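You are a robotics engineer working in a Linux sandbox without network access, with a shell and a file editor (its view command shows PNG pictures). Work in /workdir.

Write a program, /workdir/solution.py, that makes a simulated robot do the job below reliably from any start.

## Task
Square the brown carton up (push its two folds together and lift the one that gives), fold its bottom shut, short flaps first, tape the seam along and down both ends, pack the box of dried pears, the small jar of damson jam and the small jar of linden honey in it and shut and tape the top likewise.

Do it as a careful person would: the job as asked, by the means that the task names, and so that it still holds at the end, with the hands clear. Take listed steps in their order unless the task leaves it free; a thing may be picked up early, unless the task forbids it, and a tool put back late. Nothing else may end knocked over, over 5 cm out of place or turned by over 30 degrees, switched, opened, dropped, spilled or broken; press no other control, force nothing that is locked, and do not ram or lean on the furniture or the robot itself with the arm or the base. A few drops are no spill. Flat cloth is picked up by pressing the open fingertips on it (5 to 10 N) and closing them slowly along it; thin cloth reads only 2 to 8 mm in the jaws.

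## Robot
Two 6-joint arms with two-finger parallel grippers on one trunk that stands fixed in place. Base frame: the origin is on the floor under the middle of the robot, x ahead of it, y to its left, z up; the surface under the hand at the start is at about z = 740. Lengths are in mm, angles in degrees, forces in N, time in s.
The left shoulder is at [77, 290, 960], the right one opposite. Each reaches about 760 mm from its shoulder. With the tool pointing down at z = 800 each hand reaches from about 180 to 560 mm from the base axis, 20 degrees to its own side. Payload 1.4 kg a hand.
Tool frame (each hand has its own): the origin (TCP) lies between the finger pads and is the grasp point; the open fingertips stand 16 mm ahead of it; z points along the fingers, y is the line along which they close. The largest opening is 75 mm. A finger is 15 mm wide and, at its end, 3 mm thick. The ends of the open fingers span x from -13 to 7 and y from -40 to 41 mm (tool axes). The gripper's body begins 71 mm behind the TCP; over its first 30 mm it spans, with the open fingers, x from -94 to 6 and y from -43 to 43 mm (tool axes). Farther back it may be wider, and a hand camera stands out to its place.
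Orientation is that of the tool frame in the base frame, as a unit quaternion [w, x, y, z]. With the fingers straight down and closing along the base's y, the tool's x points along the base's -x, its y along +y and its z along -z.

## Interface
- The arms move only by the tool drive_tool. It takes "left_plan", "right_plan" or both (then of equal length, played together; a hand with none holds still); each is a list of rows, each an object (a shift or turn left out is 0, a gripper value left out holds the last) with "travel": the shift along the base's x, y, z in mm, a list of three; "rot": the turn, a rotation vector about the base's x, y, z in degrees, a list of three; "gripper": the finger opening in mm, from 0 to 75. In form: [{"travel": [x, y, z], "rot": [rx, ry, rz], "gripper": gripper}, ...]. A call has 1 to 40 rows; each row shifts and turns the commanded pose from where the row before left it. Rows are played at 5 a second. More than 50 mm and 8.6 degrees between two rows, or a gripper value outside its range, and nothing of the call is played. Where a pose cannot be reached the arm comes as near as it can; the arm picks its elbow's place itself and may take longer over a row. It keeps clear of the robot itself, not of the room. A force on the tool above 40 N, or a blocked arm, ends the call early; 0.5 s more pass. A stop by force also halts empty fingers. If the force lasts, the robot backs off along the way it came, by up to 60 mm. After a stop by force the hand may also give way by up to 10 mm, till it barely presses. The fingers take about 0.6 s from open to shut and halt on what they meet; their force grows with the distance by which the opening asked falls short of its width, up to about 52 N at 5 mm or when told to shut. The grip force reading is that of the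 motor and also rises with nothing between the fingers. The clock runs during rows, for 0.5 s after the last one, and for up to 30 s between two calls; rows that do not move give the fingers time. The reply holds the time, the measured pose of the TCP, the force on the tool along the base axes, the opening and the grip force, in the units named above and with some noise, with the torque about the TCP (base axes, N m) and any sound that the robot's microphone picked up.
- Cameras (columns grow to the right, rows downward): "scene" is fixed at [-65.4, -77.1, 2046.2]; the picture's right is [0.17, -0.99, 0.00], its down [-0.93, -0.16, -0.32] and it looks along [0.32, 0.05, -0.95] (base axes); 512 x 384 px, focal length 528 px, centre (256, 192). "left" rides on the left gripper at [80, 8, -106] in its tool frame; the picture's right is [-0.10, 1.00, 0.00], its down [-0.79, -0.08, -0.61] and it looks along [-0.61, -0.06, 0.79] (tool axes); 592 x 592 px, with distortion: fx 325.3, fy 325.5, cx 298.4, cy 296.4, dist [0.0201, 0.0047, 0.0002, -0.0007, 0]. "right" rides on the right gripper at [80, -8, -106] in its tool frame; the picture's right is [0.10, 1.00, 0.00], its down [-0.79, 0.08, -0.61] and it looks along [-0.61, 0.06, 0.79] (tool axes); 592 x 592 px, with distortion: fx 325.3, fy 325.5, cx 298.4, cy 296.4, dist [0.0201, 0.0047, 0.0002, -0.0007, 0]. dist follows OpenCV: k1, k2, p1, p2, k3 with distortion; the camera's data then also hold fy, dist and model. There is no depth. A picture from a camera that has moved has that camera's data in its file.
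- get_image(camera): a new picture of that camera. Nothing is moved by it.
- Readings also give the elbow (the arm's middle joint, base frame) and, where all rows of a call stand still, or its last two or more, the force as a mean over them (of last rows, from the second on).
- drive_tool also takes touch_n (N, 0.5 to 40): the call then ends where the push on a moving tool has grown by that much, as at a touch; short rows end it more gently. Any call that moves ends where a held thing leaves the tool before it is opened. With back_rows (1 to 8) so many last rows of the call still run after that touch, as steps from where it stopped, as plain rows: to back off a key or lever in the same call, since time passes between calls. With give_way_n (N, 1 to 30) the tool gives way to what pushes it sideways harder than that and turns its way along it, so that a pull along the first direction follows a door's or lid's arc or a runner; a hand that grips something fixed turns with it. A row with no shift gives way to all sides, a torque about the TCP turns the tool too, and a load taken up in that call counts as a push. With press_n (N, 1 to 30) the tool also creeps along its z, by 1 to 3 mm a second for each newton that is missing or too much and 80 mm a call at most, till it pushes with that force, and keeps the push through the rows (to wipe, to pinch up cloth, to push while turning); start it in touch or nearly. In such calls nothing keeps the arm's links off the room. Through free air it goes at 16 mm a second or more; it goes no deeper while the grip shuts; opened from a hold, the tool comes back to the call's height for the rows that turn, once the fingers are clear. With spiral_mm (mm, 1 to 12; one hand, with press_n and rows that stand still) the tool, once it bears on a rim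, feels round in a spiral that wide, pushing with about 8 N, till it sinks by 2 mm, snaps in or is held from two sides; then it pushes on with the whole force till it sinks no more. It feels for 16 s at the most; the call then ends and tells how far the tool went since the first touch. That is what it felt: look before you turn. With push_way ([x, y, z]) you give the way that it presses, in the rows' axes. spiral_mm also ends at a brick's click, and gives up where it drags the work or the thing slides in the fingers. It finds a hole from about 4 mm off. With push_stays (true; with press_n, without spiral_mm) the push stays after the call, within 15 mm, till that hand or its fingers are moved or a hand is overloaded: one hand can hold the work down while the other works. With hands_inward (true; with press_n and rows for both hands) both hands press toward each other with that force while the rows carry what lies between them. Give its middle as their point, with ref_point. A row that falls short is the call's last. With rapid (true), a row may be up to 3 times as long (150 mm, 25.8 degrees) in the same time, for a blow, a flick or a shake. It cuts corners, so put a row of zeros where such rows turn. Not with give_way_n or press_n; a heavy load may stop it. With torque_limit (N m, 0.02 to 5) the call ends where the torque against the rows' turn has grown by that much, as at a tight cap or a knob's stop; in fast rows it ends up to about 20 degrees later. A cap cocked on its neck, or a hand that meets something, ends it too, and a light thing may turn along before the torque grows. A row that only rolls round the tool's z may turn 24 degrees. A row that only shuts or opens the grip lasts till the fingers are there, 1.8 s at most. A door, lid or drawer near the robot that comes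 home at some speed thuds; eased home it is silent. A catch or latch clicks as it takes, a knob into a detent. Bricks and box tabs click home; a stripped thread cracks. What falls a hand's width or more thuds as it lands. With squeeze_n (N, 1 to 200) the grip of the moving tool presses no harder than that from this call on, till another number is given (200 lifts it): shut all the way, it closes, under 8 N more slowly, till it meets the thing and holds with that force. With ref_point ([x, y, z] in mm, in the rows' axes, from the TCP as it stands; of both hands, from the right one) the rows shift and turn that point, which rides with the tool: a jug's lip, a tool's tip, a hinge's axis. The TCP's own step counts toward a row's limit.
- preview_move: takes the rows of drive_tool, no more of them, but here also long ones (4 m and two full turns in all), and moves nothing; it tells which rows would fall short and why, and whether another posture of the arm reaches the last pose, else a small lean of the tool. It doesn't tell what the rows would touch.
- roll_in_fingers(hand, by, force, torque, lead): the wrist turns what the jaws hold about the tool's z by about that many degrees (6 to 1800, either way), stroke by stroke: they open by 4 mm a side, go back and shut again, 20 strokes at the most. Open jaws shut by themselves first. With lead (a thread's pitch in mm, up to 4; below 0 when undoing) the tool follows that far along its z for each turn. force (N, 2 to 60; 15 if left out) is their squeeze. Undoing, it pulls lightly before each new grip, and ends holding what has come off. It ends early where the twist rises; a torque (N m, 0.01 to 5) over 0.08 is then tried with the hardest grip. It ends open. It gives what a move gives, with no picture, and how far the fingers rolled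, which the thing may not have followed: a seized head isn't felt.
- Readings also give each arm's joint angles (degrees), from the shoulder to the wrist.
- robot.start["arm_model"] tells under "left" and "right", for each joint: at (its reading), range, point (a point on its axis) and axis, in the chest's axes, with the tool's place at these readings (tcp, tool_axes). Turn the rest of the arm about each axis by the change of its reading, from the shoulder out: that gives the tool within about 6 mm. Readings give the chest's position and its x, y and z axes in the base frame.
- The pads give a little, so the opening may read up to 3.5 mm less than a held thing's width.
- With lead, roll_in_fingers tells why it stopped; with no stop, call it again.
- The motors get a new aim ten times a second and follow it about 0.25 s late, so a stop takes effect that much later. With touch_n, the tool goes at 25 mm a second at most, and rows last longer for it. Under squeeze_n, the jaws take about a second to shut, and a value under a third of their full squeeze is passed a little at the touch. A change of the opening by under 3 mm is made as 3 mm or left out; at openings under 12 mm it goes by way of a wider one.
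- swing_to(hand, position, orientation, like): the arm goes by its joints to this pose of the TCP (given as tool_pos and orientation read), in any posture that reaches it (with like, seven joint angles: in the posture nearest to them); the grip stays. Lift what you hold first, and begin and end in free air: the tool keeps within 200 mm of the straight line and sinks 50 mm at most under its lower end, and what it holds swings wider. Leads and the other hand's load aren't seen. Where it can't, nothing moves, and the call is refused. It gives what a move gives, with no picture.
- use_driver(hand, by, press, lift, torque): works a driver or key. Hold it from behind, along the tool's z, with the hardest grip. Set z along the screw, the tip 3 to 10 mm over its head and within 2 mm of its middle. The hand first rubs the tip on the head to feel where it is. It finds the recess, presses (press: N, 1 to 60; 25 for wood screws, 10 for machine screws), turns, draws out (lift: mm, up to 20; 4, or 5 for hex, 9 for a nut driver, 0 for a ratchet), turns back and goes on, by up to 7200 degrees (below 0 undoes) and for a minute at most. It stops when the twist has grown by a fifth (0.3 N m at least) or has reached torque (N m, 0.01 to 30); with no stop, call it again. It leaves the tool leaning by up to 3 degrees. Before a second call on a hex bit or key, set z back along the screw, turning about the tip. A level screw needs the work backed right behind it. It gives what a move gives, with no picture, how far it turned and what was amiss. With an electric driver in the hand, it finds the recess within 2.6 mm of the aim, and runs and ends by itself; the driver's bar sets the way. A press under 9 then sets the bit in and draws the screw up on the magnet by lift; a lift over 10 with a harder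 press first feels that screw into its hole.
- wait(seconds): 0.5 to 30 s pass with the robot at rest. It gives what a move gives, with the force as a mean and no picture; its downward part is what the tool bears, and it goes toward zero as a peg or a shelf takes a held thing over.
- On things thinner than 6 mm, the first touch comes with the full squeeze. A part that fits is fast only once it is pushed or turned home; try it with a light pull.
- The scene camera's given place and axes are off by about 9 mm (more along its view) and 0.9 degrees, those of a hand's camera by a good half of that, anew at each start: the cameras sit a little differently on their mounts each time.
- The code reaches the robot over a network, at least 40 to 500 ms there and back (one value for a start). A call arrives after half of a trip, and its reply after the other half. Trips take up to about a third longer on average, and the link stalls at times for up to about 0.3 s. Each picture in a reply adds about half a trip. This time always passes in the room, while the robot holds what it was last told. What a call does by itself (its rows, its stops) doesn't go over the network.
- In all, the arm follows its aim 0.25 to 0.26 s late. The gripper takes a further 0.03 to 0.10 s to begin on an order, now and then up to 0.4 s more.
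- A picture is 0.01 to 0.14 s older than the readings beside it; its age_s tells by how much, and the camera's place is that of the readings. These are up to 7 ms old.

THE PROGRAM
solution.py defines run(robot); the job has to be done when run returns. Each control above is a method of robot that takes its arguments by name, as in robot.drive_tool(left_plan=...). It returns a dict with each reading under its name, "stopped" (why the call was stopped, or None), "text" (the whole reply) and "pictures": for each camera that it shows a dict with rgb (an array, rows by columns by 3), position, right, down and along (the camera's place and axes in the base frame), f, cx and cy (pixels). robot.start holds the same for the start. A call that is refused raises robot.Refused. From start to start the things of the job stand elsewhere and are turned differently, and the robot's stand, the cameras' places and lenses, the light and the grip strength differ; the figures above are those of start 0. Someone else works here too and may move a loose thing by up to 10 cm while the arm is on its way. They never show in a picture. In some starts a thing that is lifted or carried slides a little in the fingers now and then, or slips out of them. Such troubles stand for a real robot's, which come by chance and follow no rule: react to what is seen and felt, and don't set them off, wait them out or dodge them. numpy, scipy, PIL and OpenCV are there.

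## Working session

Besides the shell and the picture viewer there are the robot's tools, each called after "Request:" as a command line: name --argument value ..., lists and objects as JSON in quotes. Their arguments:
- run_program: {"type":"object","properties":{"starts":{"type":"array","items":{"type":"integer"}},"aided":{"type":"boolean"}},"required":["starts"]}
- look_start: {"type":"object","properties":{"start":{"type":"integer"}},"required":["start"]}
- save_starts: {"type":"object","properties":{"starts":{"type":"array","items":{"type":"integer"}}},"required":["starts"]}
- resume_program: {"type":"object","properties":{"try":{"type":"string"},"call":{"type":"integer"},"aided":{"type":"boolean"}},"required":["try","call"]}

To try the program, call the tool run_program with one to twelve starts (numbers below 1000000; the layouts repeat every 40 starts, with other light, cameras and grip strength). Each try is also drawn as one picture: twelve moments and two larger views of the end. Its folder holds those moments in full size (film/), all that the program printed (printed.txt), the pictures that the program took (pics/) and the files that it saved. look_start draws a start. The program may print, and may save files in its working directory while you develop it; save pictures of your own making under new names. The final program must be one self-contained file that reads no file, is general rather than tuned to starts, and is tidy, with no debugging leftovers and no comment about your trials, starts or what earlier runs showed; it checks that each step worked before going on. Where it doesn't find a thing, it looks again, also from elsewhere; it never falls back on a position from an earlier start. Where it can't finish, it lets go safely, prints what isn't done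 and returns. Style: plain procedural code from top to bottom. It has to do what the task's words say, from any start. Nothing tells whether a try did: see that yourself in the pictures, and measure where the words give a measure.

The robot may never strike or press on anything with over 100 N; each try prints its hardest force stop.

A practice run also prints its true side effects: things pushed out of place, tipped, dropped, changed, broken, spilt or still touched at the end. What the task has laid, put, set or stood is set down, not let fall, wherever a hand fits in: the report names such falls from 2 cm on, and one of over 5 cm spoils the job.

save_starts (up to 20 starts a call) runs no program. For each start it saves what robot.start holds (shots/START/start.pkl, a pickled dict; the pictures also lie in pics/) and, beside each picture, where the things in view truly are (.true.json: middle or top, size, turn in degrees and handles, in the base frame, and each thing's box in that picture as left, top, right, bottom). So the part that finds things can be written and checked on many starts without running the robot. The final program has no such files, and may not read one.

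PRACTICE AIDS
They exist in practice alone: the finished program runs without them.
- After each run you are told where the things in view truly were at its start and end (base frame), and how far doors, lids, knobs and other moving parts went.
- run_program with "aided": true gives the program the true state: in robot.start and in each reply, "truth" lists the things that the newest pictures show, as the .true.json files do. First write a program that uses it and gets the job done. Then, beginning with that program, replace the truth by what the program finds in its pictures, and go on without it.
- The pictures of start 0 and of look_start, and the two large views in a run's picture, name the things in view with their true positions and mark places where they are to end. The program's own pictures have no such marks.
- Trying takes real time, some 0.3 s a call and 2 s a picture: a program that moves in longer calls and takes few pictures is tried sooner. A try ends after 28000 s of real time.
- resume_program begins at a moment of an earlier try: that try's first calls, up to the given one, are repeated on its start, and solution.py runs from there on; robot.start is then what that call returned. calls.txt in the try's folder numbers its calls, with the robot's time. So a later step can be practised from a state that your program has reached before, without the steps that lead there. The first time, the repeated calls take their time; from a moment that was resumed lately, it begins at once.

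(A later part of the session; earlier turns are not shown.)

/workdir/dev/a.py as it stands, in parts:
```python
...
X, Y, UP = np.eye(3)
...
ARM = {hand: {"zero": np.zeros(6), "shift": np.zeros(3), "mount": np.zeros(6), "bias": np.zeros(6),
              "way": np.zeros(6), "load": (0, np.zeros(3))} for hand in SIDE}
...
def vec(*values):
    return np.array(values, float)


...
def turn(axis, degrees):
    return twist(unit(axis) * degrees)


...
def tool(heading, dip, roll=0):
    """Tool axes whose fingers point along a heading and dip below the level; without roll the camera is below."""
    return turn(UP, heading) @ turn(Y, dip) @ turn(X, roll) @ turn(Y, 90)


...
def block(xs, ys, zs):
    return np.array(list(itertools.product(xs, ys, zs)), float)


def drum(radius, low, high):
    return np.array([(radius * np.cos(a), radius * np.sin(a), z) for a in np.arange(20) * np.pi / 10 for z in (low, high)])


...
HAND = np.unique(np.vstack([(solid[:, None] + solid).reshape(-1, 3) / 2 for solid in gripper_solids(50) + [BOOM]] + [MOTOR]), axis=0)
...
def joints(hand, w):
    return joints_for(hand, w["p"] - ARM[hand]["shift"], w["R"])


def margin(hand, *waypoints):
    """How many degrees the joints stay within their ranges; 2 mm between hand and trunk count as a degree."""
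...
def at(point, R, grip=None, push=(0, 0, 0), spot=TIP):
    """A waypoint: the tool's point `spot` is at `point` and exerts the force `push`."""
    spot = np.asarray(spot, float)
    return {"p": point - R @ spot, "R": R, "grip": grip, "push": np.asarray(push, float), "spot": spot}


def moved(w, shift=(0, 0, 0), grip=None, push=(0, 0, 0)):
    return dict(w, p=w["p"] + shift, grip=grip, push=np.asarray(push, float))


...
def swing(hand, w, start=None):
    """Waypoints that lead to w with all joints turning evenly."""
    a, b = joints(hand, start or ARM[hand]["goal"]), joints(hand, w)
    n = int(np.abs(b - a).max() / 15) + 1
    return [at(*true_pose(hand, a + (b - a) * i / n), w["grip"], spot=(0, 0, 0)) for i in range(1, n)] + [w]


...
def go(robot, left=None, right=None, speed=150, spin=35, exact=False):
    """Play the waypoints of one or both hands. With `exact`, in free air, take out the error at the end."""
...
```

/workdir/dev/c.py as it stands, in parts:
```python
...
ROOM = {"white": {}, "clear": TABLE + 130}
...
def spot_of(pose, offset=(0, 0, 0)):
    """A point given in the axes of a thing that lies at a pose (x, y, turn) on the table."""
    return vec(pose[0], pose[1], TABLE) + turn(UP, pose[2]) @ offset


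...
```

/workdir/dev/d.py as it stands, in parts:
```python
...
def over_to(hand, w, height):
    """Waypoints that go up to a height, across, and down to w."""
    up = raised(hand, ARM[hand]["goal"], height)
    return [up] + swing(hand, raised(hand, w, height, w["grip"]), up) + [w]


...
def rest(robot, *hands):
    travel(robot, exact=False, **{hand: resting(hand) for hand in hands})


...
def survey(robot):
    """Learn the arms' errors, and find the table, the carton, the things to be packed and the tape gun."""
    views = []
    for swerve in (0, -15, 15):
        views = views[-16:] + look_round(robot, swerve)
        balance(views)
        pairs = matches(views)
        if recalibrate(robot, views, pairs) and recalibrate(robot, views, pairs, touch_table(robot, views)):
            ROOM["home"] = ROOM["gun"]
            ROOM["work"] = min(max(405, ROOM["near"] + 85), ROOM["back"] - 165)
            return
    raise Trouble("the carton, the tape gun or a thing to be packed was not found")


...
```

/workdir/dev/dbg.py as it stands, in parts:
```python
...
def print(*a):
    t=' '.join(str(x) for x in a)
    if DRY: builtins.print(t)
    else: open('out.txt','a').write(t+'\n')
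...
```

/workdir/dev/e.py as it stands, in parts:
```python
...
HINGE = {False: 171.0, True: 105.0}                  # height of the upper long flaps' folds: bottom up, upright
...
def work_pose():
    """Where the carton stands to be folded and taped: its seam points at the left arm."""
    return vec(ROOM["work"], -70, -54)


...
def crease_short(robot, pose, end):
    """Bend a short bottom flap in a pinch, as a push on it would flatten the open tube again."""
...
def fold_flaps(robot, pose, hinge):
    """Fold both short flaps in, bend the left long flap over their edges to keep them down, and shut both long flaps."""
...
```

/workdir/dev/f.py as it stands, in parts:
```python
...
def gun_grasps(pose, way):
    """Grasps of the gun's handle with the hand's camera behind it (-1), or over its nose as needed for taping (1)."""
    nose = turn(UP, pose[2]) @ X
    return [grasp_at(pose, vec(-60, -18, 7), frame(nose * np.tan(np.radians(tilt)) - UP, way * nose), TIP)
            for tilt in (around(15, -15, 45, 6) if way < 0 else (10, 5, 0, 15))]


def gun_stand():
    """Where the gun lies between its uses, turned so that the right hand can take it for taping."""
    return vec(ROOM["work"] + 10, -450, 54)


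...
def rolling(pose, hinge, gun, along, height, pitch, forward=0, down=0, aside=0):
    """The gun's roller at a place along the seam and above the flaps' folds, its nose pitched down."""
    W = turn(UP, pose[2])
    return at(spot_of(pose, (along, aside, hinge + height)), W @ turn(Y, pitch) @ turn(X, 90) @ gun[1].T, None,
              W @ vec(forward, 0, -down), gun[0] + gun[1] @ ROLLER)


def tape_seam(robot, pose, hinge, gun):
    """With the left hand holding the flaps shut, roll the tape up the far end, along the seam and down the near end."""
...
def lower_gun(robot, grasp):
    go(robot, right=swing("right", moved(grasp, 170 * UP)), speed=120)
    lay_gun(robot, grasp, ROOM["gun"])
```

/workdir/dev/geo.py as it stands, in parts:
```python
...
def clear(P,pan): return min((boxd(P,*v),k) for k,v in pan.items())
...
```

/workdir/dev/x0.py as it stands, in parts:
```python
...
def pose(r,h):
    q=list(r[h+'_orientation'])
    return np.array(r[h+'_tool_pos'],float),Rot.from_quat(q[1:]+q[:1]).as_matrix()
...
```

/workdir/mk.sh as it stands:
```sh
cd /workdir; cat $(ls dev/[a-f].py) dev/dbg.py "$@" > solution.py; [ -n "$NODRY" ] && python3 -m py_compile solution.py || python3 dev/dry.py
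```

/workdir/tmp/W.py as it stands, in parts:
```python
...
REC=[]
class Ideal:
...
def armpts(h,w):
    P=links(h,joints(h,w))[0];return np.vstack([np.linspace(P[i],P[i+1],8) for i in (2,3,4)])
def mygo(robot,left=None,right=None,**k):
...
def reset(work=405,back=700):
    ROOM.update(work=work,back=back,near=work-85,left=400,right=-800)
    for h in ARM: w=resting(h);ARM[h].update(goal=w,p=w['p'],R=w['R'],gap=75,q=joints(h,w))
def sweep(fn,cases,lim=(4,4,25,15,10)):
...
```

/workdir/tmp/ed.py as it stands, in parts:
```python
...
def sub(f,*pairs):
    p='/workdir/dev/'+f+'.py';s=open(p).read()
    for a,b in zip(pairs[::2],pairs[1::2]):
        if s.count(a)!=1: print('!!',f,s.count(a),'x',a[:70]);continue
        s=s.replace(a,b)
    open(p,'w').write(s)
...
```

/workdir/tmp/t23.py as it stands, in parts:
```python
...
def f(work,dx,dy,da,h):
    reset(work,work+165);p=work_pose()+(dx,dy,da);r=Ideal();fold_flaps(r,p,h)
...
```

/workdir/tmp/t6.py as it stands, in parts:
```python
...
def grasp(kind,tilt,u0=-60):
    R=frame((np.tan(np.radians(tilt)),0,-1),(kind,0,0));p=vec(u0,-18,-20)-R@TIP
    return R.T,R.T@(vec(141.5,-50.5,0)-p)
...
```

```bash
cd /workdir; cat dev/e.py dev/f.py dev/x.py dev/dbg.py dev/dry.py; cat tmp/t26.py tmp/W.py
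```

```text
# ---------------------------------------------------------------- standing the carton up and folding its flaps

HINGE = {False: 171.0, True: 105.0}                  # height of the upper long flaps' folds: bottom up, upright
STIFF = ((0, 0), (4, 4), (10, 6.5), (18, 7.5), (28, 7.5), (40, 7), (52, 6.5), (65, 6))  # a new fold: degrees, N


def work_pose():
    """Where the carton stands to be folded and taped: its seam points at the left arm."""
    return vec(ROOM["work"], -70, -54)


def stand_up(robot, pose):
    """Pinch the upper bottom flap of the lying tube, lift it onto its far edge and ease it down on its top flaps."""
    goal = work_pose()
    start, end = spot_of(pose, 121 * Y), spot_of(goal, -73 * Y)

    def arc(tilt, way, dip, lift=0, depth=12, opening=None):
        A = turn(UP, 90 + np.interp(way, (0.3, 1), (pose[2], goal[2])))
        tip = (1 - way) * start + way * end + A @ turn(Y, tilt) @ vec(depth - 241, 0, 145.5) + lift * UP
        return at(tip, A @ turn(Y, dip) @ frame(X, -Y), opening)

    travel(robot, right=arc(0, 0, 35, 8, -16, 60), left=resting("left"))
    go(robot, right=arc(0, 0, 35), speed=50, exact=True)
    grip(robot, "right", 0, 30)
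    go(robot, right=[arc(15, 0.03, 35), arc(30, 0.15, 40), arc(45, 0.35, 48), arc(56, 0.6, 55, 7), arc(56, 1, 56, 7)], speed=60, spin=20)
    go(robot, right=arc(56, 1, 56, -3), speed=20)
    grip(robot, "right", 13)
    go(robot, right=[arc(tilt, 1, dip, 0, 20) for tilt, dip in ((56, 56), (68, 62), (79, 67), (90, 70))], speed=45)
    grip(robot, "right", 40)
    go(robot, right=backed(ARM["right"]["goal"], 50), speed=60)


def look_standing(robot, guess, flaps, upright, hands=None):
    for aside in (-20, 0, 20):
        views = look(robot, spot_of(guess, 0.8 * HINGE[upright] * UP), 420, 56, hands, aside, TABLE + HINGE[upright] + 100)
        seen = find_standing(views, guess, flaps, upright)
        if seen:
            return seen
    raise Trouble("the carton was not found again")


def beside_carton(w, pose, top):
    """How far the hand behind its fingertips stays from the carton and the table."""
    points = HAND[HAND[:, 2] < -55] @ w["R"].T + w["p"]
    s, n, z = ((points - spot_of(pose)) @ turn(UP, pose[2])).T
    return np.minimum(np.max([np.abs(s) - 104, np.abs(n) - 74, z - top], axis=0), z).min()


def between_tips(robot, course, force, tops):
    """Press a fingertip on each end wall and lead the carton through a course of (pose, height of the tips, roll)."""
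    def options(hand):
        s = SIDE[hand]
        ways = sorted(itertools.product(range(-60, 61, 12), range(12, 50, 9), range(-90, 91, 30)), key=lambda way: np.hypot(*way[:2]))
        for aside, dip, first in ways:
            path = [at(spot_of(pose, (-105 * s, 0, height)), tool(pose[2] + 90 - 90 * s + aside, dip, first + s * roll), 0,
                       force * s * turn(UP, pose[2]) @ X) for pose, height, roll in course]
            path = [moved(path[0], -25 * unit(path[0]["push"]), 0)] + path + [moved(path[-1]), moved(path[-1], -25 * unit(path[-1]["push"]))]
            if min(beside_carton(path[1], course[0][0], tops[0]), beside_carton(path[-2], course[-1][0], tops[1]), *map(hand_room, path)) > 8:
                yield path

    paths = {hand: first_fit(hand, options(hand), 9) for hand in ARM}
    travel(robot, TABLE + tops[0] + 25, **{hand: path[0] for hand, path in paths.items()})
    go(robot, **paths, speed=60, spin=25)


def shift_carton(robot, pose, goal, upright, slack=20):
    """Slide the open carton by its left long flap until it stands at a goal; gives its pose."""
    top = HINGE[upright] + 70
    for attempt in range(5):
        error = vec(*(goal - pose)[:2], wrap(goal[2] - pose[2], 180))
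        if length(error[:2]) < slack + 3 * attempt and abs(error[2]) < 7 + attempt:
            return goal - error
        path = first_fit("left", ([at(spot_of(p, (-25, 72, top - 22)), tool(p[2], dip)) for p in np.linspace(goal - error, goal, 5)]
                                  for dip in (42, 48, 34, 26)))
        travel(robot, TABLE + top + 35, left=moved(path[0], 40 * UP, 50), right=resting("right"))
        go(robot, left=path[0], speed=60, exact=True)
        grip(robot, "left", 0)
        go(robot, left=dragging(path, upright) + path[-1:], speed=60, spin=20)
        grip(robot, "left", 40)
        go(robot, left=moved(path[-1], 45 * UP), speed=80)
        pose = look_standing(robot, goal, (0, 0, 0, 0), upright)[0]
    raise Trouble("the carton could not be slid into place")


def crease_short(robot, pose, end):
    """Bend a short bottom flap in a pinch, as a push on it would flatten the open tube again."""
    def pinch(angle, reach=44, opening=None, force=0):
        F = turn(UP, pose[2]) @ turn(Y, -end * angle)
        return at(spot_of(pose, (100 * end, -6, HINGE[False] - 4)) + F @ vec(2 * end, 0, reach), F @ tool(90, 64), opening, -force * UP)

    travel(robot, TABLE + 280, right=pinch(0, 95, 45), left=resting("left"))
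    go(robot, right=pinch(0), speed=60, exact=True)
    grip(robot, "right", 0)
    go(robot, right=[pinch(angle, force=3) for angle in (8, 22, 38, 54)], spin=16)
    pause(robot, 4)
    go(robot, right=[pinch(42), pinch(30)], spin=16)
    grip(robot, "right", 25)
    go(robot, right=pinch(25, 100), speed=70)


def on_short(pose, hinge, end, angle, reach=55, force=0):
    """A fingertip on the outside of the near (-1) or far (1) short flap."""
    F = turn(UP, pose[2]) @ turn(Y, -end * angle)
    more = np.clip(angle / 70, 0, 1)
    R = tool(pose[2] + 112 + 26 * more, 33 + 7 * more, 65 + 37 * more) if end > 0 else tool(pose[2], 38 + 12 * more)
    return at(spot_of(pose, (100 * end, 0, hinge - 4)) + F @ vec(7 * end, 0, reach), R, 0 if end > 0 else 72, -end * force * F @ X)


def on_long(pose, hinge, side, angle, reach=54, force=0, along=-35):
    """A fingertip on the outside of the left (1) or right (-1) long flap."""
    F = turn(UP, pose[2]) @ turn(X, side * angle)
    R = tool(pose[2] - 25, 36, -15) if side > 0 else tool(pose[2] + 90, 82 - max(angle, 0) / 5, 90)
    return at(spot_of(pose, (along, 70 * side, hinge)) + F @ vec(0, 8 * side, reach), R, 0, -side * force * F @ Y)


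def astride(pose, hinge, angle, opening, up, inside, force=0, along=-68):
    """The left fingers either side of the left long flap, the inner one on the near short flap."""
    F = turn(UP, pose[2]) @ turn(X, angle)
    return at(spot_of(pose, (along, 70, hinge)) + F @ vec(0, -inside, up), F @ tool(0, 24), opening, -force * UP, (0, -opening / 2, 16))


def against(holder, w):
    """A step in which one hand pushes while the other holds the carton against it."""
    held = ARM[holder]["goal"]
    return {hand: moved(held, push=held["push"] * UP - 0.8 * w["push"] * (X + Y)) if hand == holder else w for hand in ARM}


def fold_flaps(robot, pose, hinge):
    """Fold both short flaps in, bend the left long flap over their edges to keep them down, and shut both long flaps."""
    def shorts(*how):
        return {"left": on_short(pose, hinge, -1, *how), "right": on_short(pose, hinge, 1, *how)}

    travel(robot, TABLE + hinge + 100, **shorts(-20, 58))
    rising = (5, 5) if hinge == HINGE[True] else (0, 3)
    both(robot, *[shorts(angle, 55, force) for angle, force in zip((-3, 20, 45, 80, 110), (0, *rising, 4, 4))], speed=40)
    dbg('shorts')
    pause(robot, 3)
    both(robot, shorts(97, 48, 3), speed=40)
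    go(robot, left=[on_short(pose, hinge, -1, 60), on_short(pose, hinge, -1, 25, 85), astride(pose, hinge, 0, 50, 90, 14)], speed=80)
    go(robot, left=astride(pose, hinge, 0, 50, 50, 14), speed=60, exact=True)
    dbg('above')
    go(robot, left=[astride(pose, hinge, *step) for step in ((10, 50, 25, 13), (12, 50, -2, 14, 3), (25, 30, 2, 10, 3),
                                                           (35, 10, 4, 4, 3), (42, 0, 7, 0, 3), (40, 0, 8, 0, 5))], speed=30, spin=12)
    dbg('rolled')
    go(robot, right=[on_short(pose, hinge, 1, 70, 48), on_short(pose, hinge, 1, 10, 70)], speed=60)
    travel(robot, TABLE + hinge + 100, right=on_long(pose, hinge, -1, -20))
    dbg('beside')
    follow(robot, *[against("left", on_long(pose, hinge, -1, angle, 56, force)) for angle, force in STIFF])
    go(robot, left=astride(pose, hinge, 46, 0, 8, 0, 4), right=[on_long(pose, hinge, -1, *step) for step in ((50,), (15,), (15, 52, 0, 30))], speed=50)
    follow(robot, *[against("left", on_long(pose, hinge, -1, *step, 30)) for step in ((35, 52, 0), (55, 50, 3), (75, 48, 5), (95, 46, 9))])
    go(robot, left=[astride(pose, hinge, *step) for step in ((30, 0, 9, 0), (26, 35, 12, 8), (26, 35, 30, 10), (26, 35, 88, 6))]
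       + [on_long(pose, hinge, 1, 0, reach, 0, -50) for reach in (88, 52)], speed=60, spin=15)
    dbg('out')
    follow(robot, *[against("right", on_long(pose, hinge, 1, angle, 52, force, -50))
                    for angle, force in ((22, 0), (32, 2), (45, 4), (60, 5), (76, 5), (91, 7))])
    pause(robot, 6)
    go(robot, **{hand: [on_long(pose, hinge, s, angle, 48, 0, -10 - 40 * s) for angle in (85, 55, 20)] for hand, s in SIDE.items()}, speed=45)


# ---------------------------------------------------------------- taping

ROLLER = vec(141.5, -50.5, 29)                       # the gun's roller, in the axes of the lying gun


def gun_grasps(pose, way):
    """Grasps of the gun's handle with the hand's camera behind it (-1), or over its nose as needed for taping (1)."""
    nose = turn(UP, pose[2]) @ X
    return [grasp_at(pose, vec(-60, -18, 7), frame(nose * np.tan(np.radians(tilt)) - UP, way * nose), TIP)
            for tilt in (around(15, -15, 45, 6) if way < 0 else (10, 5, 0, 15))]


def gun_stand():
    """Where the gun lies between its uses, turned so that the right hand can take it for taping."""
    return vec(ROOM["work"] + 10, -450, 54)


def lay_gun(robot, grasp, goal):
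    """Lay the held gun down at a pose."""
    pose = ROOM["gun"]
    go(robot, right=carried(grasp, pose, goal, 14), speed=70, exact=True)
    go(robot, right=carried(grasp, pose, goal, -1), speed=25)
    let_go(robot, "right", 55)
    ROOM["gun"] = goal


def move_gun(robot, goal):
    """Bring the lying gun to a pose."""
    for _ in range(4):
        if length((ROOM["gun"] - goal)[:2]) < 22 and abs(wrap(ROOM["gun"][2] - goal[2])) < 7:
            return
        grasp = pick(robot, "right", "gun", lambda pose: gun_grasps(pose, -1), 21, 200)
        if grasp is None:
            break
        ARM["right"]["load"] = (3.8, grasp["spot"])
        go(robot, right=[carried(grasp, ROOM["gun"], p, 18) for p in np.linspace(ROOM["gun"], goal, 4)], speed=70, spin=25)
        dbg('moved',TR['red tape gun'])
        lay_gun(robot, grasp, goal)
        seek(robot, "gun")
        dbg('laid',ROOM['gun'],TR['red tape gun'])
    raise Trouble("the tape gun could not be brought to its place")


def raise_gun(robot, pose):
    """Take the gun and hold it nose down beyond the carton's far end; gives the grasp and the gun's axes in the tool."""
    move_gun(robot, gun_stand())
    grasp = pick(robot, "right", "gun", lambda pose: gun_grasps(pose, 1), 21, 200)
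    axes = grasp["R"].T @ turn(UP, ROOM["gun"][2])
    ARM["right"]["load"] = (3.8, grasp["spot"] + axes @ vec(10, 0, 29))
    dbg('took',ROOM['gun'],TR['red tape gun'])
    go(robot, right=moved(grasp, 170 * UP), speed=80)
    go(robot, right=swing("right", rolling(pose, 171, (grasp["spot"], axes), 215, 35, 100)), speed=120, exact=True)
    return grasp, (grasp["spot"], axes)


def rolling(pose, hinge, gun, along, height, pitch, forward=0, down=0, aside=0):
    """The gun's roller at a place along the seam and above the flaps' folds, its nose pitched down."""
    W = turn(UP, pose[2])
    return at(spot_of(pose, (along, aside, hinge + height)), W @ turn(Y, pitch) @ turn(X, 90) @ gun[1].T, None,
              W @ vec(forward, 0, -down), gun[0] + gun[1] @ ROLLER)


def tape_seam(robot, pose, hinge, gun):
    """With the left hand holding the flaps shut, roll the tape up the far end, along the seam and down the near end."""
    def holding(height, opening=None, down=0, aside=0):
        return at(spot_of(pose, (-20, aside, hinge + height)), tool(pose[2] - aside, 40), opening, -down * UP)

    def roll(*steps):
        path = [rolling(pose, hinge, gun, *step) for step in steps]
        for w in path:
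            both(robot, against("left", w), speed=40, spin=20);dbg('r',gunerr(pose,hinge))

    travel(robot, TABLE + hinge + 80, left=holding(60, 66))
    go(robot, left=[holding(34, 66), holding(20, 60, 6), holding(9, 55, 10), holding(9, 55, 18)], speed=40)
    dbg('held')
    go(robot, right=rolling(pose, hinge, gun, 135, -54, 108), speed=80, exact=True)
    roll((116, -54, 108, -3), (116, -54, 108, -8), (116, -25, 108, -8), (116, 0, 108, -8), (111, 10, 104, -6, 5), (100, 14, 100, -2, 7),
         (65, 14, 95, -1, 7), (30, 14, 90, -1, 7))
    go(robot, left=[holding(9), holding(30), holding(35, 0, 0, 52), holding(12, 0, 0, 52), holding(9, 0, 17, 52)], speed=60)
    dbg('reheld')
    roll((10, 14, 65, -1, 7), (-30, 14, 52, -1, 7), (-70, 14, 40, -1, 7), (-100, 14, 30, -1, 7), (-110, 12, 28, 1, 6), (-116, 5, 28, 4, 4),
         (-116, -8, 28, 7, 2), (-116, -30, 28, 8, 2), (-116, -54, 28, 8, 2), (-122, -54, 28))
    go(robot, right=[rolling(pose, hinge, gun, *step) for step in ((-135, -45, 30), (-140, -30, 40, 0, 0, -60), (-140, 0, 55, 0, 0, -125))], speed=60)
    dbg('parted')
    go(robot, left=[holding(9, 0, 0, 52), holding(70, 0, 0, 52)], speed=60)
    go(robot, right=[rolling(pose, hinge, gun, *step) for step in ((-100, 60, 70, 0, 0, -90), (215, 60, 100))], speed=120)


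def lower_gun(robot, grasp):
    go(robot, right=swing("right", moved(grasp, 170 * UP)), speed=120)
    lay_gun(robot, grasp, ROOM["gun"])
def see(robot,pose,fl,up=False):
    pose,c,f=look_standing(robot,pose,fl,up);print('seen',pose,round(c),f,'true',*true_standing(TR));return pose
def main(robot):
    k=resumed(robot);pose=k['pose'];ROOM['work']=min(max(405,ROOM['near']+85),ROOM['back']-165);n=k['name']
    if n<='q':
        stand_up(robot,pose);dbg('stood');pose=work_pose()
    if n<='u':
        pose=see(robot,pose,(0,0,0,0))
        for end in(1,-1):
            crease_short(robot,pose,end);pose=see(robot,pose,(0,25,0,25*(end<0)))
        mark(robot,'u3',pose=pose)
    if n<='u3':
        pose=shift_carton(robot,pose,work_pose(),False)
        mark(robot,'u4',pose=pose)
    if n<='u4':
        fold_flaps(robot,pose,171)
        pose=see(robot,pose,(50,88,50,88));mark(robot,'w',pose=pose)
    if n<='w':
        grasp,gun=raise_gun(robot,pose);dbg('raised',gunerr(pose,171),gun[0]+gun[1]@(29*UP))
        for sl,a in((25,0),(25,-25),(45,0)): look(robot,where('right',gun[0]),400,sl,('left',),a);take(robot,'right')
        mark(robot,'x',pose=pose,grasp=grasp,gun=gun)
    else: grasp,gun=k.get('grasp'),k.get('gun')
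    if n<='x':
        tape_seam(robot,pose,171,gun);lower_gun(robot,grasp);dbg(TR['red tape gun'])
        pose=see(robot,pose,(90,90,90,90));mark(robot,'y',pose=pose)


import os,time,pickle,sys,traceback,builtins
np.set_printoptions(precision=1,suppress=True,linewidth=170)
TR={};DRY=False;SHOTS=[]
class Spy:
    def __init__(s,robot):
        s.r=robot;s.start=robot.start;s.Refused=robot.Refused;s.n=0;s.t=0;s.log=[];s.k=0
        s.upd(robot.start)
    def upd(s,r):
        if 'truth' in r:
            for t in TR.values(): t['old']=True
            for t in r['truth']: TR[t['name'].replace('brown carton ','')]=dict(t)
    def __getattr__(s,name):
        def f(**kw):
            r=getattr(s.r,name)(**kw);s.n+=1;s.upd(r)
            if 'time_s' in r:
                s.t=r['time_s']
                extra=[l for l in r['text'].split('\n') if not l.startswith(('left_','right_','chest','time_s','truth')) and 'joints allow' not in l]
                if extra and not DRY: print('   !',s.n,' | '.join(extra)[:260])
            s.log.append((s.n,name,{k:v for k,v in r.items() if k!='pictures'},{h:dict(ARM[h]) for h in ARM}))
            return r
        return f
def tr():
    o=[]
    for n,t in TR.items():
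        if t.get('old'): continue
        if n=='brown carton': o.insert(0,'C%s y%d t%s'%([int(x) for x in t['centre']],t['yaw'],t.get('tilt')))
        elif 'now' in t: o+=[''.join(w[0] for w in n.replace('back','K').split()[:2])+'%d'%t['now']]*(abs(t['now'])>2.5 and n not in('back wall','right wall'))
    return ' '.join(sorted([x for x in o if x[2:]!='0'],key=lambda s:(s[0]!='C',s[1],s[0])))
_take=take
def take(robot,camera):
    v=_take(robot,camera)
    if not DRY:
        d={k:x for k,x in v.items() if not(isinstance(x,np.ndarray) and x.size>100) and k!='maps'}
        d.update(png=cv2.imencode('.png',v['rgb'])[1],openp=np.packbits(v['open']),n=robot.n,truth={k:dict(t) for k,t in TR.items()},arm={h:dict(ARM[h]) for h in ARM},by=[f.name for f in traceback.extract_stack()][-6:-1])
        SHOTS.append(d)
    return v
def snap(robot,label,cams=('scene',)):
    for c in cams:
        g=take(robot,c);robot.k+=1
        cv2.imwrite('s%02d_%s_%s.png'%(robot.k,label,c[0]),g['rgb'][:,:,::-1])
    print(robot.n,label,tr())
def st(h):
    a=ARM[h];g=a['goal'];f=lambda v:','.join('%d'%round(x) for x in v);return '%s e%s F%s g%.0f'%(h[0].upper(),f(where(h,g['spot'])-g['p']-g['R']@g['spot']),f(a['force']),a['gap'])
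KEEP=['ARM','TR','ROOM']
def mark(robot,name,**kw):
    pause(robot,0.5);kw['t']=robot.t
    pickle.dump(({k:globals()[k] for k in KEEP if k in globals()},kw,robot.n),open('mark_%s.pkl'%name,'wb'));print('MARK',name,'call',robot.n,'t=%d'%robot.t,tr())
def restore(robot,path):
    g,kw,robot.n=pickle.load(open('/workdir/runs/'+path,'rb'))
    for k in g: globals()[k].update(g[k])
    if not DRY and 'time_s' in robot.start: note(robot.start)
    return kw
def print(*a):
    t=' '.join(str(x) for x in a)
    if DRY: builtins.print(t)
    else: open('out.txt','a').write(t+'\n')
_run=globals().get('run')
def run(robot):
    robot=Spy(robot);ROBOT[:]=[robot]
    if 'time_s' in robot.start:
        note(robot.start)
        for h in ARM: start_afresh(h)
    try: main(robot)
    except Exception: print(' '.join('%s line %d'%(f.name,f.lineno) for f in traceback.extract_tb(sys.exc_info()[2])),repr(sys.exc_info()[1]))
    print('END call',robot.n,'t=%d'%robot.t,'cpu=%d'%time.process_time())
    pickle.dump(robot.log,open('log.pkl','wb'));pickle.dump(SHOTS,open('shots.pkl','wb'))
def standing(sign=1):
    t=TR['brown carton'];W=turn(UP,t['yaw']);c=vec(*t['centre'])+sign*72*W[:,1];c[2]=0;return [c,W]
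def resumed(robot):
    """find the mark that fits a resumed start"""
    import glob
    if DRY:
        f=sorted(glob.glob('/workdir/runs/*/mark_%s.pkl'%os.environ.get('M','*')),key=os.path.getmtime)[-1];kw=restore(robot,f[14:]);kw['name']=f.split('mark_')[1][:-4]
        globals().update(find_standing=lambda v,g,f,u:(g,90,f),find_gun=lambda v:ROOM['gun'],find_good=lambda v,n,a=None:ROOM[n],settle=lambda *a:None);return kw
    if robot.start.get('time_s',1)==0: return None
    for f in sorted(glob.glob('/workdir/runs/*/mark_*.pkl'),key=os.path.getmtime)[::-1]:
        g,kw,n=pickle.load(open(f,'rb'))
        if 'ROOM' in g and all(length(g['ARM'][h]['read'][0]-robot.start[h+'_tool_pos'])<0.45 for h in ARM) and abs(kw.get('t',robot.start['time_s'])-robot.start['time_s'])<0.45:
            kw=restore(robot,f[14:]);kw['name']=f.split('mark_')[1][:-4];print('resumed',f[14:]);return kw
    raise Exception('no mark')
def dbg(*a): print(ROBOT[0].n,*a,st('left'),st('right'),tr())
ROBOT=[]
def tpose():
    t=TR['brown carton'];up=t['tilt']>45 and t['centre'][2]<830
    ws=[vec(*TR[n]['centre']) for n in('brown carton','back wall')];c=(ws[0]+ws[1])/2
    return vec(c[0],c[1],wrap(bearing(ws[1]-ws[0]),180)-90)
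def true_standing(T):
    a,b=vec(*T['brown carton']['centre']),vec(*T['back wall']['centre']);c=(a+b)/2;up=c[2]<830;k='top' if up else 'bottom'
    yaw=wrap(T['brown carton']['yaw']+70,180)-70;W=turn(UP,yaw)
    fl=[0]*4
    for n in('front','right','back','left'):
        t=T.get(f'{n} {k} flap')
        if t:
            s,m,_=W.T@(vec(*t['centre'])-c);i=(2 if m>0 else 0) if n in('front','back') else (1 if s>0 else 3);fl[i]=t['now']
    return vec(c[0],c[1],yaw),(bearing(b-a)-yaw)%180,vec(*fl),up
def gunerr(pose,hinge):
    t=TR['red tape gun'];a=ARM['right'];W=turn(UP,pose[2])
    return W.T@(where('right',a['goal']['spot'])-spot_of(pose,hinge*UP)),'-' if t.get('old') else a['R'].T@(vec(*t['centre'])-a['p'])
import sys,pickle,json,os,runpy,numpy as np
from scipy.spatial.transform import Rotation as Rot
os.makedirs('/workdir/tmp/dry',exist_ok=True);os.chdir('/workdir/tmp/dry')
S=int(os.environ.get('S',1))
G={'__name__':'sol'};exec(compile(open('/workdir/solution.py').read(),'solution.py','exec'),G)
G['DRY']=True
class Mock:
    class Refused(Exception):pass
    def __init__(s):
        s.start=pickle.load(open(f'/workdir/shots/{S}/start.pkl','rb'))
        s.start['truth']=sum([json.load(open(f'/workdir/shots/{S}/pics/000_{c}.true.json'))['things'] for c in('scene','left','right')],[])
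        s.r=dict(s.start,text='',stopped=None);s.lo={h:np.full(6,999.) for h in G['SIDE']};s.hi={h:np.full(6,-999.) for h in G['SIDE']};s.t=0
    def drive_tool(s,**kw):
        r=dict(s.r)
        for h in('left','right'):
            a=G['ARM'][h];p,R=a['aim'];rows=kw.get(h+'_plan',[])
            p2,R2=p,R
            for row in rows:
                if 'gripper' in row:r[h+'_opening']=row['gripper']
            for row in rows[::-1]:
                q=G['joints_for'](h,p2,R2);s.lo[h]=np.minimum(s.lo[h],q);s.hi[h]=np.maximum(s.hi[h],q)
                p2=p2-row.get('travel',[0,0,0]);R2=Rot.from_rotvec(-np.radians(row.get('rot',[0,0,0]))).as_matrix()@R2
            x,y,z,w=Rot.from_matrix(R).as_quat();r[h+'_tool_pos']=list(p);r[h+'_orientation']=[w,x,y,z]
            r[h+'_joint angles']=list(np.insert(G['joints_for'](h,p,R),2,0))
        s.t+=0.7+0.2*len(kw.get('left_plan',kw.get('right_plan')))
        r.pop('truth',None);s.r=r;return r
    def wait(s,**kw):return s.r
    def get_image(s,**kw):return {'pictures':s.start['pictures']}
m=Mock()
G['print']=lambda *a,**k: (print(*a) if 'line ' in str(a[0]) or os.environ.get('V') else None)
G['run'](m)
for h in m.lo:print('dry',h,m.lo[h].round(),m.hi[h].round(),'t=%d'%m.t)
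from W import *
import L
L.gunerr=lambda *a:0
def f(work,dx,dy,da,h):
    reset(work,work+165);p=work_pose()+(dx,dy,da);r=Ideal();ROOM['gun']=gun_stand();g=gun_grasps(ROOM['gun'],1)[0];gun=(g['spot'],g['R'].T@turn(UP,ROOM['gun'][2]))
    mygo(r,right=over_to('right',g,870));mygo(r,right=moved(g,170*UP));mygo(r,right=swing('right',rolling(p,171,gun,215,35,100)))
    tape_seam(r,p,h,gun);lower_gun(r,g)
sweep(f,[(w,dx,dy,da,h) for w,dx in((375,-12),(425,15)) for dy in(-15,15) for da in(-7,7) for h in(171,105)])
# offline sweep: run steps against an ideal robot, record margins per go() call
from L import *
import L,traceback
from scipy.spatial import cKDTree
REC=[]
class Ideal:
    def __getattr__(s,n): return lambda **k: None
def armpts(h,w):
    P=links(h,joints(h,w))[0];return np.vstack([np.linspace(P[i],P[i+1],8) for i in (2,3,4)])
def mygo(robot,left=None,right=None,**k):
    paths={h:[w] if isinstance(w,dict) else list(w) for h,w in(('left',left),('right',right)) if w}
    n=max(map(len,paths.values()));P={h:[ARM[h]['goal']]+paths.get(h,[]) for h in ARM};P={h:p+p[-1:]*(n+1-len(p)) for h,p in P.items()}
    m=np.full(5,999.)
    for i in range(n):
        for t in(0.33,0.67,1):
            w={h:between(P[h][i],P[h][i+1],t) for h in ARM};c={h:HAND@w[h]['R'].T+w[h]['p'] for h in ARM};a={h:armpts(h,w[h]) for h in ARM}
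            d=lambda A,B:cKDTree(A).query(B)[0].min()
            al=np.vstack(list(c.values())+[L.EXTRA(w)]);al=al[(np.abs(al[:,1]+100)<350)&(al[:,2]<1040)]
            m=np.minimum(m,[margin('left',w['left']),margin('right',w['right']),d(c['left'],c['right']),min(d(a['left'],c['right'])-45,d(a['right'],c['left'])-45,d(a['left'],a['right'])-90),(ROOM['back']+0.65*(al[:,2]-TABLE)-al[:,0]).min() if len(al) else 999])
    for h in ARM: w=P[h][-1];ARM[h].update(goal=dict(w,grip=None),p=w['p'],R=w['R'],q=joints(h,w))
    f=[x for x in traceback.extract_stack() if '/dev/' in x.filename and x.name not in('both','travel','look','rest','follow')];REC.append(('%s:%d'%(f[-1].name,f[-1].lineno) if f else '-',m));return 'rip snap'
L.EXTRA=lambda w:np.zeros((0,3));L.go=mygo;L.pause=L.dbg=lambda *a:None;L.grip=lambda r,h,o,s=0:o;L.take=lambda r,c:None
def reset(work=405,back=700):
    ROOM.update(work=work,back=back,near=work-85,left=400,right=-800)
    for h in ARM: w=resting(h);ARM[h].update(goal=w,p=w['p'],R=w['R'],gap=75,q=joints(h,w))
def sweep(fn,cases,lim=(4,4,25,15,10)):
    R={}
    for c in cases:
        REC.clear()
        try: fn(*c)
        except Trouble as e: print(c,e)
        for k,m in REC: R.setdefault(k,[]).append((m,c))
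    for k,v in R.items():
        M=np.array([m for m,c in v]);bad=['%s%s'%(n,v[M[:,i].argmin()][1]) for i,n in enumerate(('L','R','hh','arm','leaf')) if M[:,i].min()<lim[i]]
        print(k,M.min(0).round().astype(int),*bad)
```

```bash
cd /workdir/tmp; cat L.py ed.py; cat ../oo.sh ../fm.sh; cat > t27.py <<'E'
from W import *
import L
from scipy.spatial import cKDTree
GUNP=np.vstack([drum(55,0,58)+vec(38,7.5,0),drum(14,0,58)+vec(141.5,-50.5,0),block(np.arange(-153,-20,20),(-29,-7),(14,44)),block((60,90,120),(-50,-20),(0,58))])
def d(A,B): return cKDTree(A).query(B)[0].min()
res=[]
cases=[(w,dy,da,h) for w in(390,440) for dy in(-15,15) for da in(-7,7) for h in(171,105)]
pre=[]
for w,dy,da,h in cases:
    reset(w,w+165);p=work_pose()+(0,dy,da);ROOM['gun']=gun_stand();g=gun_grasps(ROOM['gun'],1)[0];gun=(g['spot'],g['R'].T@turn(UP,ROOM['gun'][2]))
    ws=[rolling(p,h,gun,*s) for s in((30,14,90),(10,14,65),(-30,14,52),(-70,14,40),(-110,12,28),(-116,-54,28))]
    G=np.vstack([(gun[0]+GUNP@gun[1].T)@x['R'].T+x['p'] for x in ws]);H=np.vstack([HAND@x['R'].T+x['p'] for x in ws])
    pre.append((p,h,cKDTree(G),cKDTree(H)))
    print(w,dy,da,h,[round(margin('right',x)) for x in ws],joints('right',ws[-1]).round())
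for s0 in(-20,10):
  for hd in(20,30,40,50):
    for dip in(30,40,50,60):
        for roll in(-30,0,30):
            m=[]
            for p,h,G,H in pre:
                x=at(spot_of(p,(s0,55,h+9)),tool(p[2]-hd,dip,roll));c=HAND@x['R'].T+x['p'];c=c[HAND[:,2]<-30];a=armpts('left',x)
                m.append((margin('left',x),G.query(c)[0].min(),H.query(c)[0].min(),H.query(a)[0].min()-45))
            res.append((s0,hd,dip,roll,*np.min(m,0).round()))
for r in sorted(res,key=lambda r:-min(r[4]*2,r[5]*2,r[6],r[7]))[:14]: print(np.array(r))
E
python3 t27.py
```

```text
# load dev modules for offline work:  from L import *
import os,glob,pickle,json,sys,time
for _f in 'abcdef':
    if os.path.exists(f'/workdir/dev/{_f}.py'): exec(compile(open(f'/workdir/dev/{_f}.py').read(),f'/workdir/dev/{_f}.py','exec'))
np.set_printoptions(precision=1,suppress=True,linewidth=170)
def shots(run):
    S=pickle.load(open(glob.glob(f'/workdir/runs/{run}')[0]+'/shots.pkl','rb'))
    for d in S:
        d['rgb']=cv2.imdecode(d.pop('png'),1);h,w=d['rgb'].shape[:2];d['open']=np.unpackbits(d['openp'])[:h*w].reshape(h,w)>0;d['maps']={}
    return S
def draw(view,solids,col=(0,255,0),im=None):
    im=view['rgb'][:,:,::-1].copy() if im is None else im
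    for s in solids:
        p,d=pixels(view,s)
        if d.min()>10: cv2.polylines(im,[cv2.convexHull(np.int32(p*16))],True,col,1,cv2.LINE_AA,4)
    return im
def grid(ims,cols,scale=1,out='/workdir/tmp/m.png'):
    ims=[cv2.resize(i if i.ndim==3 else cv2.cvtColor(i,8),None,fx=scale,fy=scale,interpolation=cv2.INTER_AREA if scale<1 else cv2.INTER_CUBIC) for i in ims]
    h=max(i.shape[0] for i in ims);w=max(i.shape[1] for i in ims)
    ims=[np.pad(i,((0,h-i.shape[0]),(0,w-i.shape[1]),(0,0))) for i in ims];ims+=[ims[0]*0]*(-len(ims)%cols)
    cv2.imwrite(out,np.vstack([np.hstack(ims[i:i+cols]) for i in range(0,len(ims),cols)]))
def text(im,t): im=np.ascontiguousarray(im);cv2.putText(im,str(t),(4,22),0,0.7,(0,255,255),2);return im
def surveyed(run):
    S=shots(run);ARM.update(S[min(13,len(S)-1)]['arm']);V=S[:12]
    for v in V: v['place'],v['axes']=camera_pose(v)
    return V,S[11]['truth']
def layout(s):
    T={}
    for c in('scene','left','right'):
        for t in json.load(open(f'/workdir/shots/{s}/pics/000_{c}.true.json'))['things']: T[t['name'].replace('brown carton ','')]=t
    return T
def surveyed(run,k=16):
    S=shots(run);ARM.update(S[min(k,len(S)-1)]['arm']);V=S[:16]
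    L=pickle.load(open(glob.glob(f'/workdir/runs/{run}')[0]+'/log.pkl','rb'));ARM.update(L[-1][3])
    for v in V: v['place'],v['axes']=camera_pose(v)
    balance(V);return V,S
def room(run):
    f=sorted(glob.glob(f'/workdir/runs/{run}/mark_*'),key=os.path.getmtime)[-1];g,kw,n=pickle.load(open(f,'rb'));ROOM.update(g['ROOM']);ARM.update(g['ARM']);return kw
def true_standing(T):
    a,b=vec(*T['brown carton']['centre']),vec(*T['back wall']['centre']);c=(a+b)/2;up=c[2]<830;k='top' if up else 'bottom'
    yaw=wrap(T['brown carton']['yaw']+70,180)-70;W=turn(UP,yaw)
    fl=[0]*4
    for n in('front','right','back','left'):
        t=T.get(f'{n} {k} flap')
        if t:
            s,m,_=W.T@(vec(*t['centre'])-c);i=(2 if m>0 else 0) if n in('front','back') else (1 if s>0 else 3);fl[i]=t['now']
    return vec(c[0],c[1],yaw),(bearing(b-a)-yaw)%180,vec(*fl),up
import sys
def sub(f,*pairs):
    p='/workdir/dev/'+f+'.py';s=open(p).read()
    for a,b in zip(pairs[::2],pairs[1::2]):
        if s.count(a)!=1: print('!!',f,s.count(a),'x',a[:70]);continue
        s=s.replace(a,b)
    open(p,'w').write(s)
def put(f,*defs):
    """replace (or append) top level functions"""
    import re
    p='/workdir/dev/'+f+'.py';s=open(p).read()
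    for d in defs:
        d=d.strip('\n')+'\n';name=re.match(r'def (\w+)',d).group(1)
        m=re.search(r'^def %s\(.*?(?=^\n\n\S|\Z)'%name,s,re.S|re.M)
        s=s[:m.start()]+d+s[m.end():] if m else s.rstrip('\n')+'\n\n\n'+d
    open(p,'w').write(s)
def cut(f,*names):
    import re
    p='/workdir/dev/'+f+'.py';s=open(p).read()
    for name in names:
        s,n=re.subn(r'^def %s\(.*?(^\n\n(?=\S)|\Z)'%name,'',s,1,re.S|re.M)
        if not n: print('!! no',name)
    open(p,'w').write(s)
# out.txt of all starts of the latest (or given) run
cd /workdir; n=${1:-$(ls runs | tail -1 | cut -c1-3)}; for d in runs/${n}_*; do echo "== $d"; cut -c1-${W:-230} $d/out.txt | tail -${T:-60}; done
# film montage: fm.sh run first last [cols] [scale] [x0 y0 x1 y1]
cd /workdir/tmp; python3 - "$@" <<'P'
from L import *
a=sys.argv[1:];F=sorted(glob.glob(sorted(glob.glob(f'../runs/{a[0]}*'))[0]+'/film/*'))[int(a[1]):int(a[2])+1]
x0,y0,x1,y1=map(int,a[5:9]) if len(a)>5 else (0,0,9999,9999)
grid([text(cv2.imread(f)[y0:y1,x0:x1],f.split('_')[-1][:-4]) for f in F],int(a[3]) if len(a)>3 else 4,float(a[4]) if len(a)>4 else 0.6)
P
390 -15 -7 171 [51, 52, 43, 31, 23, 9] [ 86.  34. 106. -39. 155. -52.]
390 -15 -7 105 [37, 38, 42, 26, 9, -7] [ 86.  44. 108. -50. 155. -52.]
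390 -15 7 171 [56, 47, 45, 42, 31, 8] [ 92.  21. 128. -50. 148. -55.]
390 -15 7 105 [42, 33, 33, 23, 8, -7] [ 92.  34. 130. -65. 148. -55.]
390 15 -7 171 [53, 56, 41, 30, 23, 9] [ 86.  40.  96. -34. 156. -52.]
390 15 -7 105 [39, 43, 41, 26, 9, -7] [ 86.  48.  98. -45. 156. -52.]
390 15 7 171 [57, 51, 50, 41, 21, 8] [ 92.  26. 120. -47. 148. -55.]
390 15 7 105 [43, 37, 38, 23, 8, -7] [ 92.  37. 122. -61. 148. -55.]
440 -15 -7 171 [59, 57, 50, 38, 29, 26] [ 80.  36. 104. -40. 149. -55.]
440 -15 -7 105 [46, 44, 49, 38, 27, 5] [ 80.  45. 106. -52. 149. -55.]
440 -15 7 171 [58, 53, 49, 49, 39, 16] [ 84.  22. 128. -52. 140. -57.]
440 -15 7 105 [51, 40, 37, 39, 17, -5] [ 84.  34. 130. -67. 140. -57.]
440 15 -7 171 [61, 61, 48, 37, 29, 23] [ 80.  41.  94. -36. 150. -54.]
440 15 -7 105 [47, 49, 48, 37, 26, 5] [ 80.  50.  96. -47. 150. -54.]
440 15 7 171 [63, 56, 54, 49, 34, 16] [ 85.  27. 120. -49. 141. -57.]
440 15 7 105 [53, 44, 42, 39, 17, -5] [ 85.  38. 122. -62. 141. -57.]
[-20.  20.  30. -30.  40.   5.  73. -21.]
[-20.  30.  40.  30.  34.   2.  53. -23.]
[-20.  20.  30.  30.  42.   5.  43. -24.]
[-20.  30.  30.  30.  35.   9.  63. -24.]
[-20.  20.  30.   0.  41.   2.  52. -26.]
[-20.  20.  40.   0.  47.   4.  47. -26.]
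[-20.  30.  30.   0.  34.   5.  55. -26.]
[-20.  20.  40.  30.  47.   5.  29. -27.]
[-20.  30.  30. -30.  34.  10.  74. -27.]
[-20.  30.  40.   0.  36.   5.  48. -28.]
[-20.  40.  30.  30.  19.   2.  65. -28.]
[ 10.  20.  30.   0.  43.   4.  58. -28.]
[-20.  20.  40. -30.  41.   2.  68. -29.]
[-20.  40.  40.  30.  19.   5.  58. -29.]
```

```bash
cd /workdir/tmp; cat t23.py; cat > t28.py <<'E'
from W import *
import L
L.gunerr=lambda *a:0
def fold(p,h):
    r=Ideal()
    for e in(1,-1): crease_short(r,p,e)
    fold_flaps(r,p,h)
def tape(p,h):
    r=Ideal();ROOM['gun']=gun_stand();g=gun_grasps(ROOM['gun'],1)[0];gun=(g['spot'],g['R'].T@turn(UP,ROOM['gun'][2]))
    mygo(r,right=rolling(p,171,gun,215,35,100));REC.clear()
    tape_seam(r,p,h,gun)
for x in(385,430):
  for y in(-70,-110,-150):
    for psi in(-56,-48,-40):
        o=[]
        for f in(fold,tape):
            M=[]
            for h in(171,105):
                reset(x,x+165);REC.clear()
                try: f(vec(x,y,psi),h)
                except Trouble: REC.append(('',np.full(5,-99)))
                M+=[m for k,m in REC]
            o.append(np.min(M,0).round().astype(int))
        print(x,y,psi,*o)
E
python3 - <<'E'
from ed import *
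sub('f','tool(pose[2] - aside, 40)','tool(pose[2] - 0.7 * aside, 36)')
E
time python3 t28.py
```

```text
from W import *
def f(work,dx,dy,da,h):
    reset(work,work+165);p=work_pose()+(dx,dy,da);r=Ideal();fold_flaps(r,p,h)
sweep(f,[(w,dx,dy,da,h) for w,dx in((375,-12),(425,15)) for dy in(-15,15) for da in(-7,7) for h in(171,105)])
385 -70 -56 [ 15  10  26  44 121] [ 24  -7  49  10 148]
385 -70 -48 [  0  10  26  44 101] [ 24  -7  49  37 122]
385 -70 -40 [-7 10 26 44 84] [24 -7 49 49 99]
385 -110 -56 [ 15  10  26  44 121] [ 24  -7  49  22 148]
385 -110 -48 [  0  10  26  44 101] [ 24  -7  49  41 122]
385 -110 -40 [-7  9 26 44 84] [24 -7 49 53 99]
385 -150 -56 [ 15  10  26  44 121] [ 24  -7  49  33 148]
385 -150 -48 [  0   9  26  44 101] [ 24  -7  49  47 122]
385 -150 -40 [-7  8 26 44 84] [24 -7 49 57 99]
430 -70 -56 [ 18  10  26  44 121] [ 24  -7  49 -10 148]
430 -70 -48 [ 18   9  26  44 101] [ 24  -7  49  29 122]
430 -70 -40 [ 9  9 26 44 84] [24 -8 49 44 99]
430 -110 -56 [ 18  10  26  44 121] [ 24  -7  49   1 148]
430 -110 -48 [ 18  10  26  44 101] [ 24  -7  49  37 122]
430 -110 -40 [ 9  5 26 44 84] [ 24 -26  49  50  99]
430 -150 -56 [ 18  10  26  44 121] [ 20  -7  49  15 148]
430 -150 -48 [ 18   9  26  44 101] [ 24  -7  49  41 122]
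430 -150 -40 [ 9 -3 26 44 84] [ 24 -38  49  54  99]
real	0m16.169s
user	0m16.284s
sys	0m0.060s
```

```bash
cd /workdir/tmp; python3 - <<'E'
from ed import *
sub('f','((-135, -45, 30), (-140, -30, 40, 0, 0, -60), (-140, 0, 55, 0, 0, -125))','((-135, -45, 30), (-145, 10, 30, 0, 0, -15), (-145, 50, 35, 0, 0, -50))')
sub('e','vec(ROOM["work"], -70, -54)','vec(ROOM["work"], -100, -49)')
sub('d','min(max(405, ROOM["near"] + 85), ROOM["back"] - 165)','min(max(415, ROOM["near"] + 85), ROOM["back"] - 142)')
sub('e','tool(pose[2], 38 + 12 * more)','tool(pose[2], 38 + 12 * max(more, hinge == HINGE[True]))')
E
cat > t26.py <<'E'
from W import *
import L
L.gunerr=lambda *a:0
def f(work,dx,dy,da,h):
    reset(work,work+142);p=work_pose()+(dx,dy,da);r=Ideal()
    for e in(1,-1): crease_short(r,p,e)
    fold_flaps(r,p,h);rest(r,*ARM)
    ROOM['gun']=gun_stand();g=gun_grasps(ROOM['gun'],1)[0];gun=(g['spot'],g['R'].T@turn(UP,ROOM['gun'][2]))
    mygo(r,right=over_to('right',g,870));mygo(r,right=moved(g,170*UP));mygo(r,right=swing('right',rolling(p,171,gun,215,35,100)))
    tape_seam(r,p,h,gun);lower_gun(r,g)
sweep(f,[(w,dx,dy,da,h) for w,dx in((385,-12),(428,15)) for dy in(-15,15) for da in(-7,7) for h in(171,105)])
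E
python3 t26.py | grep '('
```

```text
fold_flaps:135 [  3  16 201 202  69] L(385, -12, -15, 7, 105)
fold_flaps:137 [  4   9  69 111  50] L(385, -12, -15, 7, 105)
fold_flaps:144 [  3  11 109 161  55] L(385, -12, -15, 7, 105)
fold_flaps:147 [  5   4 113 162  58] R(428, 15, -15, 7, 171)
fold_flaps:151 [  0  18  48  48 173] L(385, -12, -15, 7, 105)
fold_flaps:152 [  0  20  54  72 162] L(385, -12, -15, 7, 105)
- [ 27  -3  95 126 133] R(428, 15, -15, 7, 171)
tape_seam:75 [ 23  -3 251 192 221] R(428, 15, -15, 7, 171)
tape_seam:76 [ 22  -3 257 199 188] R(428, 15, -15, 7, 171)
roll:73 [ 22  -7  49 -12  71] R(385, -12, -15, -7, 105) arm(428, 15, 15, -7, 171)
tape_seam:85 [ 36  -7 157 -13 131] R(385, -12, -15, -7, 105) arm(428, 15, 15, -7, 171)
tape_seam:87 [ 22  17 180  14 131] arm(428, 15, 15, -7, 171)
tape_seam:88 [ 22 -28  85  32 162] R(428, 15, -15, 7, 171)
lower_gun:92 [ 22 -24 265 266 108] R(428, 15, -15, 7, 171)
```

```bash
cd /workdir/tmp; python3 - <<'E'
from ed import *
sub('f','(grasp["spot"], axes), 215, 35, 100))','(grasp["spot"], axes), 150, 10, 100, aside=-110))','((-100, 60, 70, 0, 0, -90), (215, 60, 100))','((-60, 50, 65, 0, 0, -80), (90, 45, 90, 0, 0, -110), (150, 10, 100, 0, 0, -110))',
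'go(robot, right=rolling(pose, hinge, gun, 135, -54, 108), speed=80, exact=True)','go(robot, right=[rolling(pose, hinge, gun, *step) for step in ((150, -30, 104), (135, -54, 108))], speed=80, exact=True)')
sub('x',"min(max(405,ROOM['near']+85),ROOM['back']-165)","min(max(415,ROOM['near']+85),ROOM['back']-142)")
sub('dbg',"settle=lambda *a:None)","settle=lambda *a:None,grip=lambda r,h,o,s=200:o or(21 if s==200 else 44))")
E
sed -i 's/215,35,100)/150,10,100,aside=-110)/' t26.py; python3 t26.py | grep '(' | grep -v fold; cd ..; M=w ./mk.sh dev/x.py
```

```text
roll:73 [ 22  -7  49 -12  71] R(385, -12, -15, -7, 105) arm(428, 15, 15, -7, 171)
tape_seam:85 [ 36  -7 157 -13 131] R(385, -12, -15, -7, 105) arm(428, 15, 15, -7, 171)
tape_seam:87 [ 22  17 180  14 131] arm(428, 15, 15, -7, 171)
dry left [  7.   7.  49.  -9.   8. -46.] [ 45.  43. 122.  78.  86.  96.] t=129
dry right [-45. -35.  44. -49.  22. -90.] [ 90.  69. 127.  81. 146.  84.] t=129
```

```bash
cd /workdir; ls runs | tail -3; grep -n "150, 10, 100" solution.py | cut -c1-160; python3 -m py_compile solution.py && echo ok
```

```text
063_start4
064_start4
065_start4
1304:    go(robot, right=swing("right", rolling(pose, 171, (grasp["spot"], axes), 150, 10, 100, aside=-110)), speed=120, exact=True)
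1338:    go(robot, right=[rolling(pose, hinge, gun, *step) for step in ((-60, 50, 65, 0, 0, -80), (90, 45, 90, 0, 0, -110), (150, 10, 100, 0, 0, -110))], speed=
ok
```

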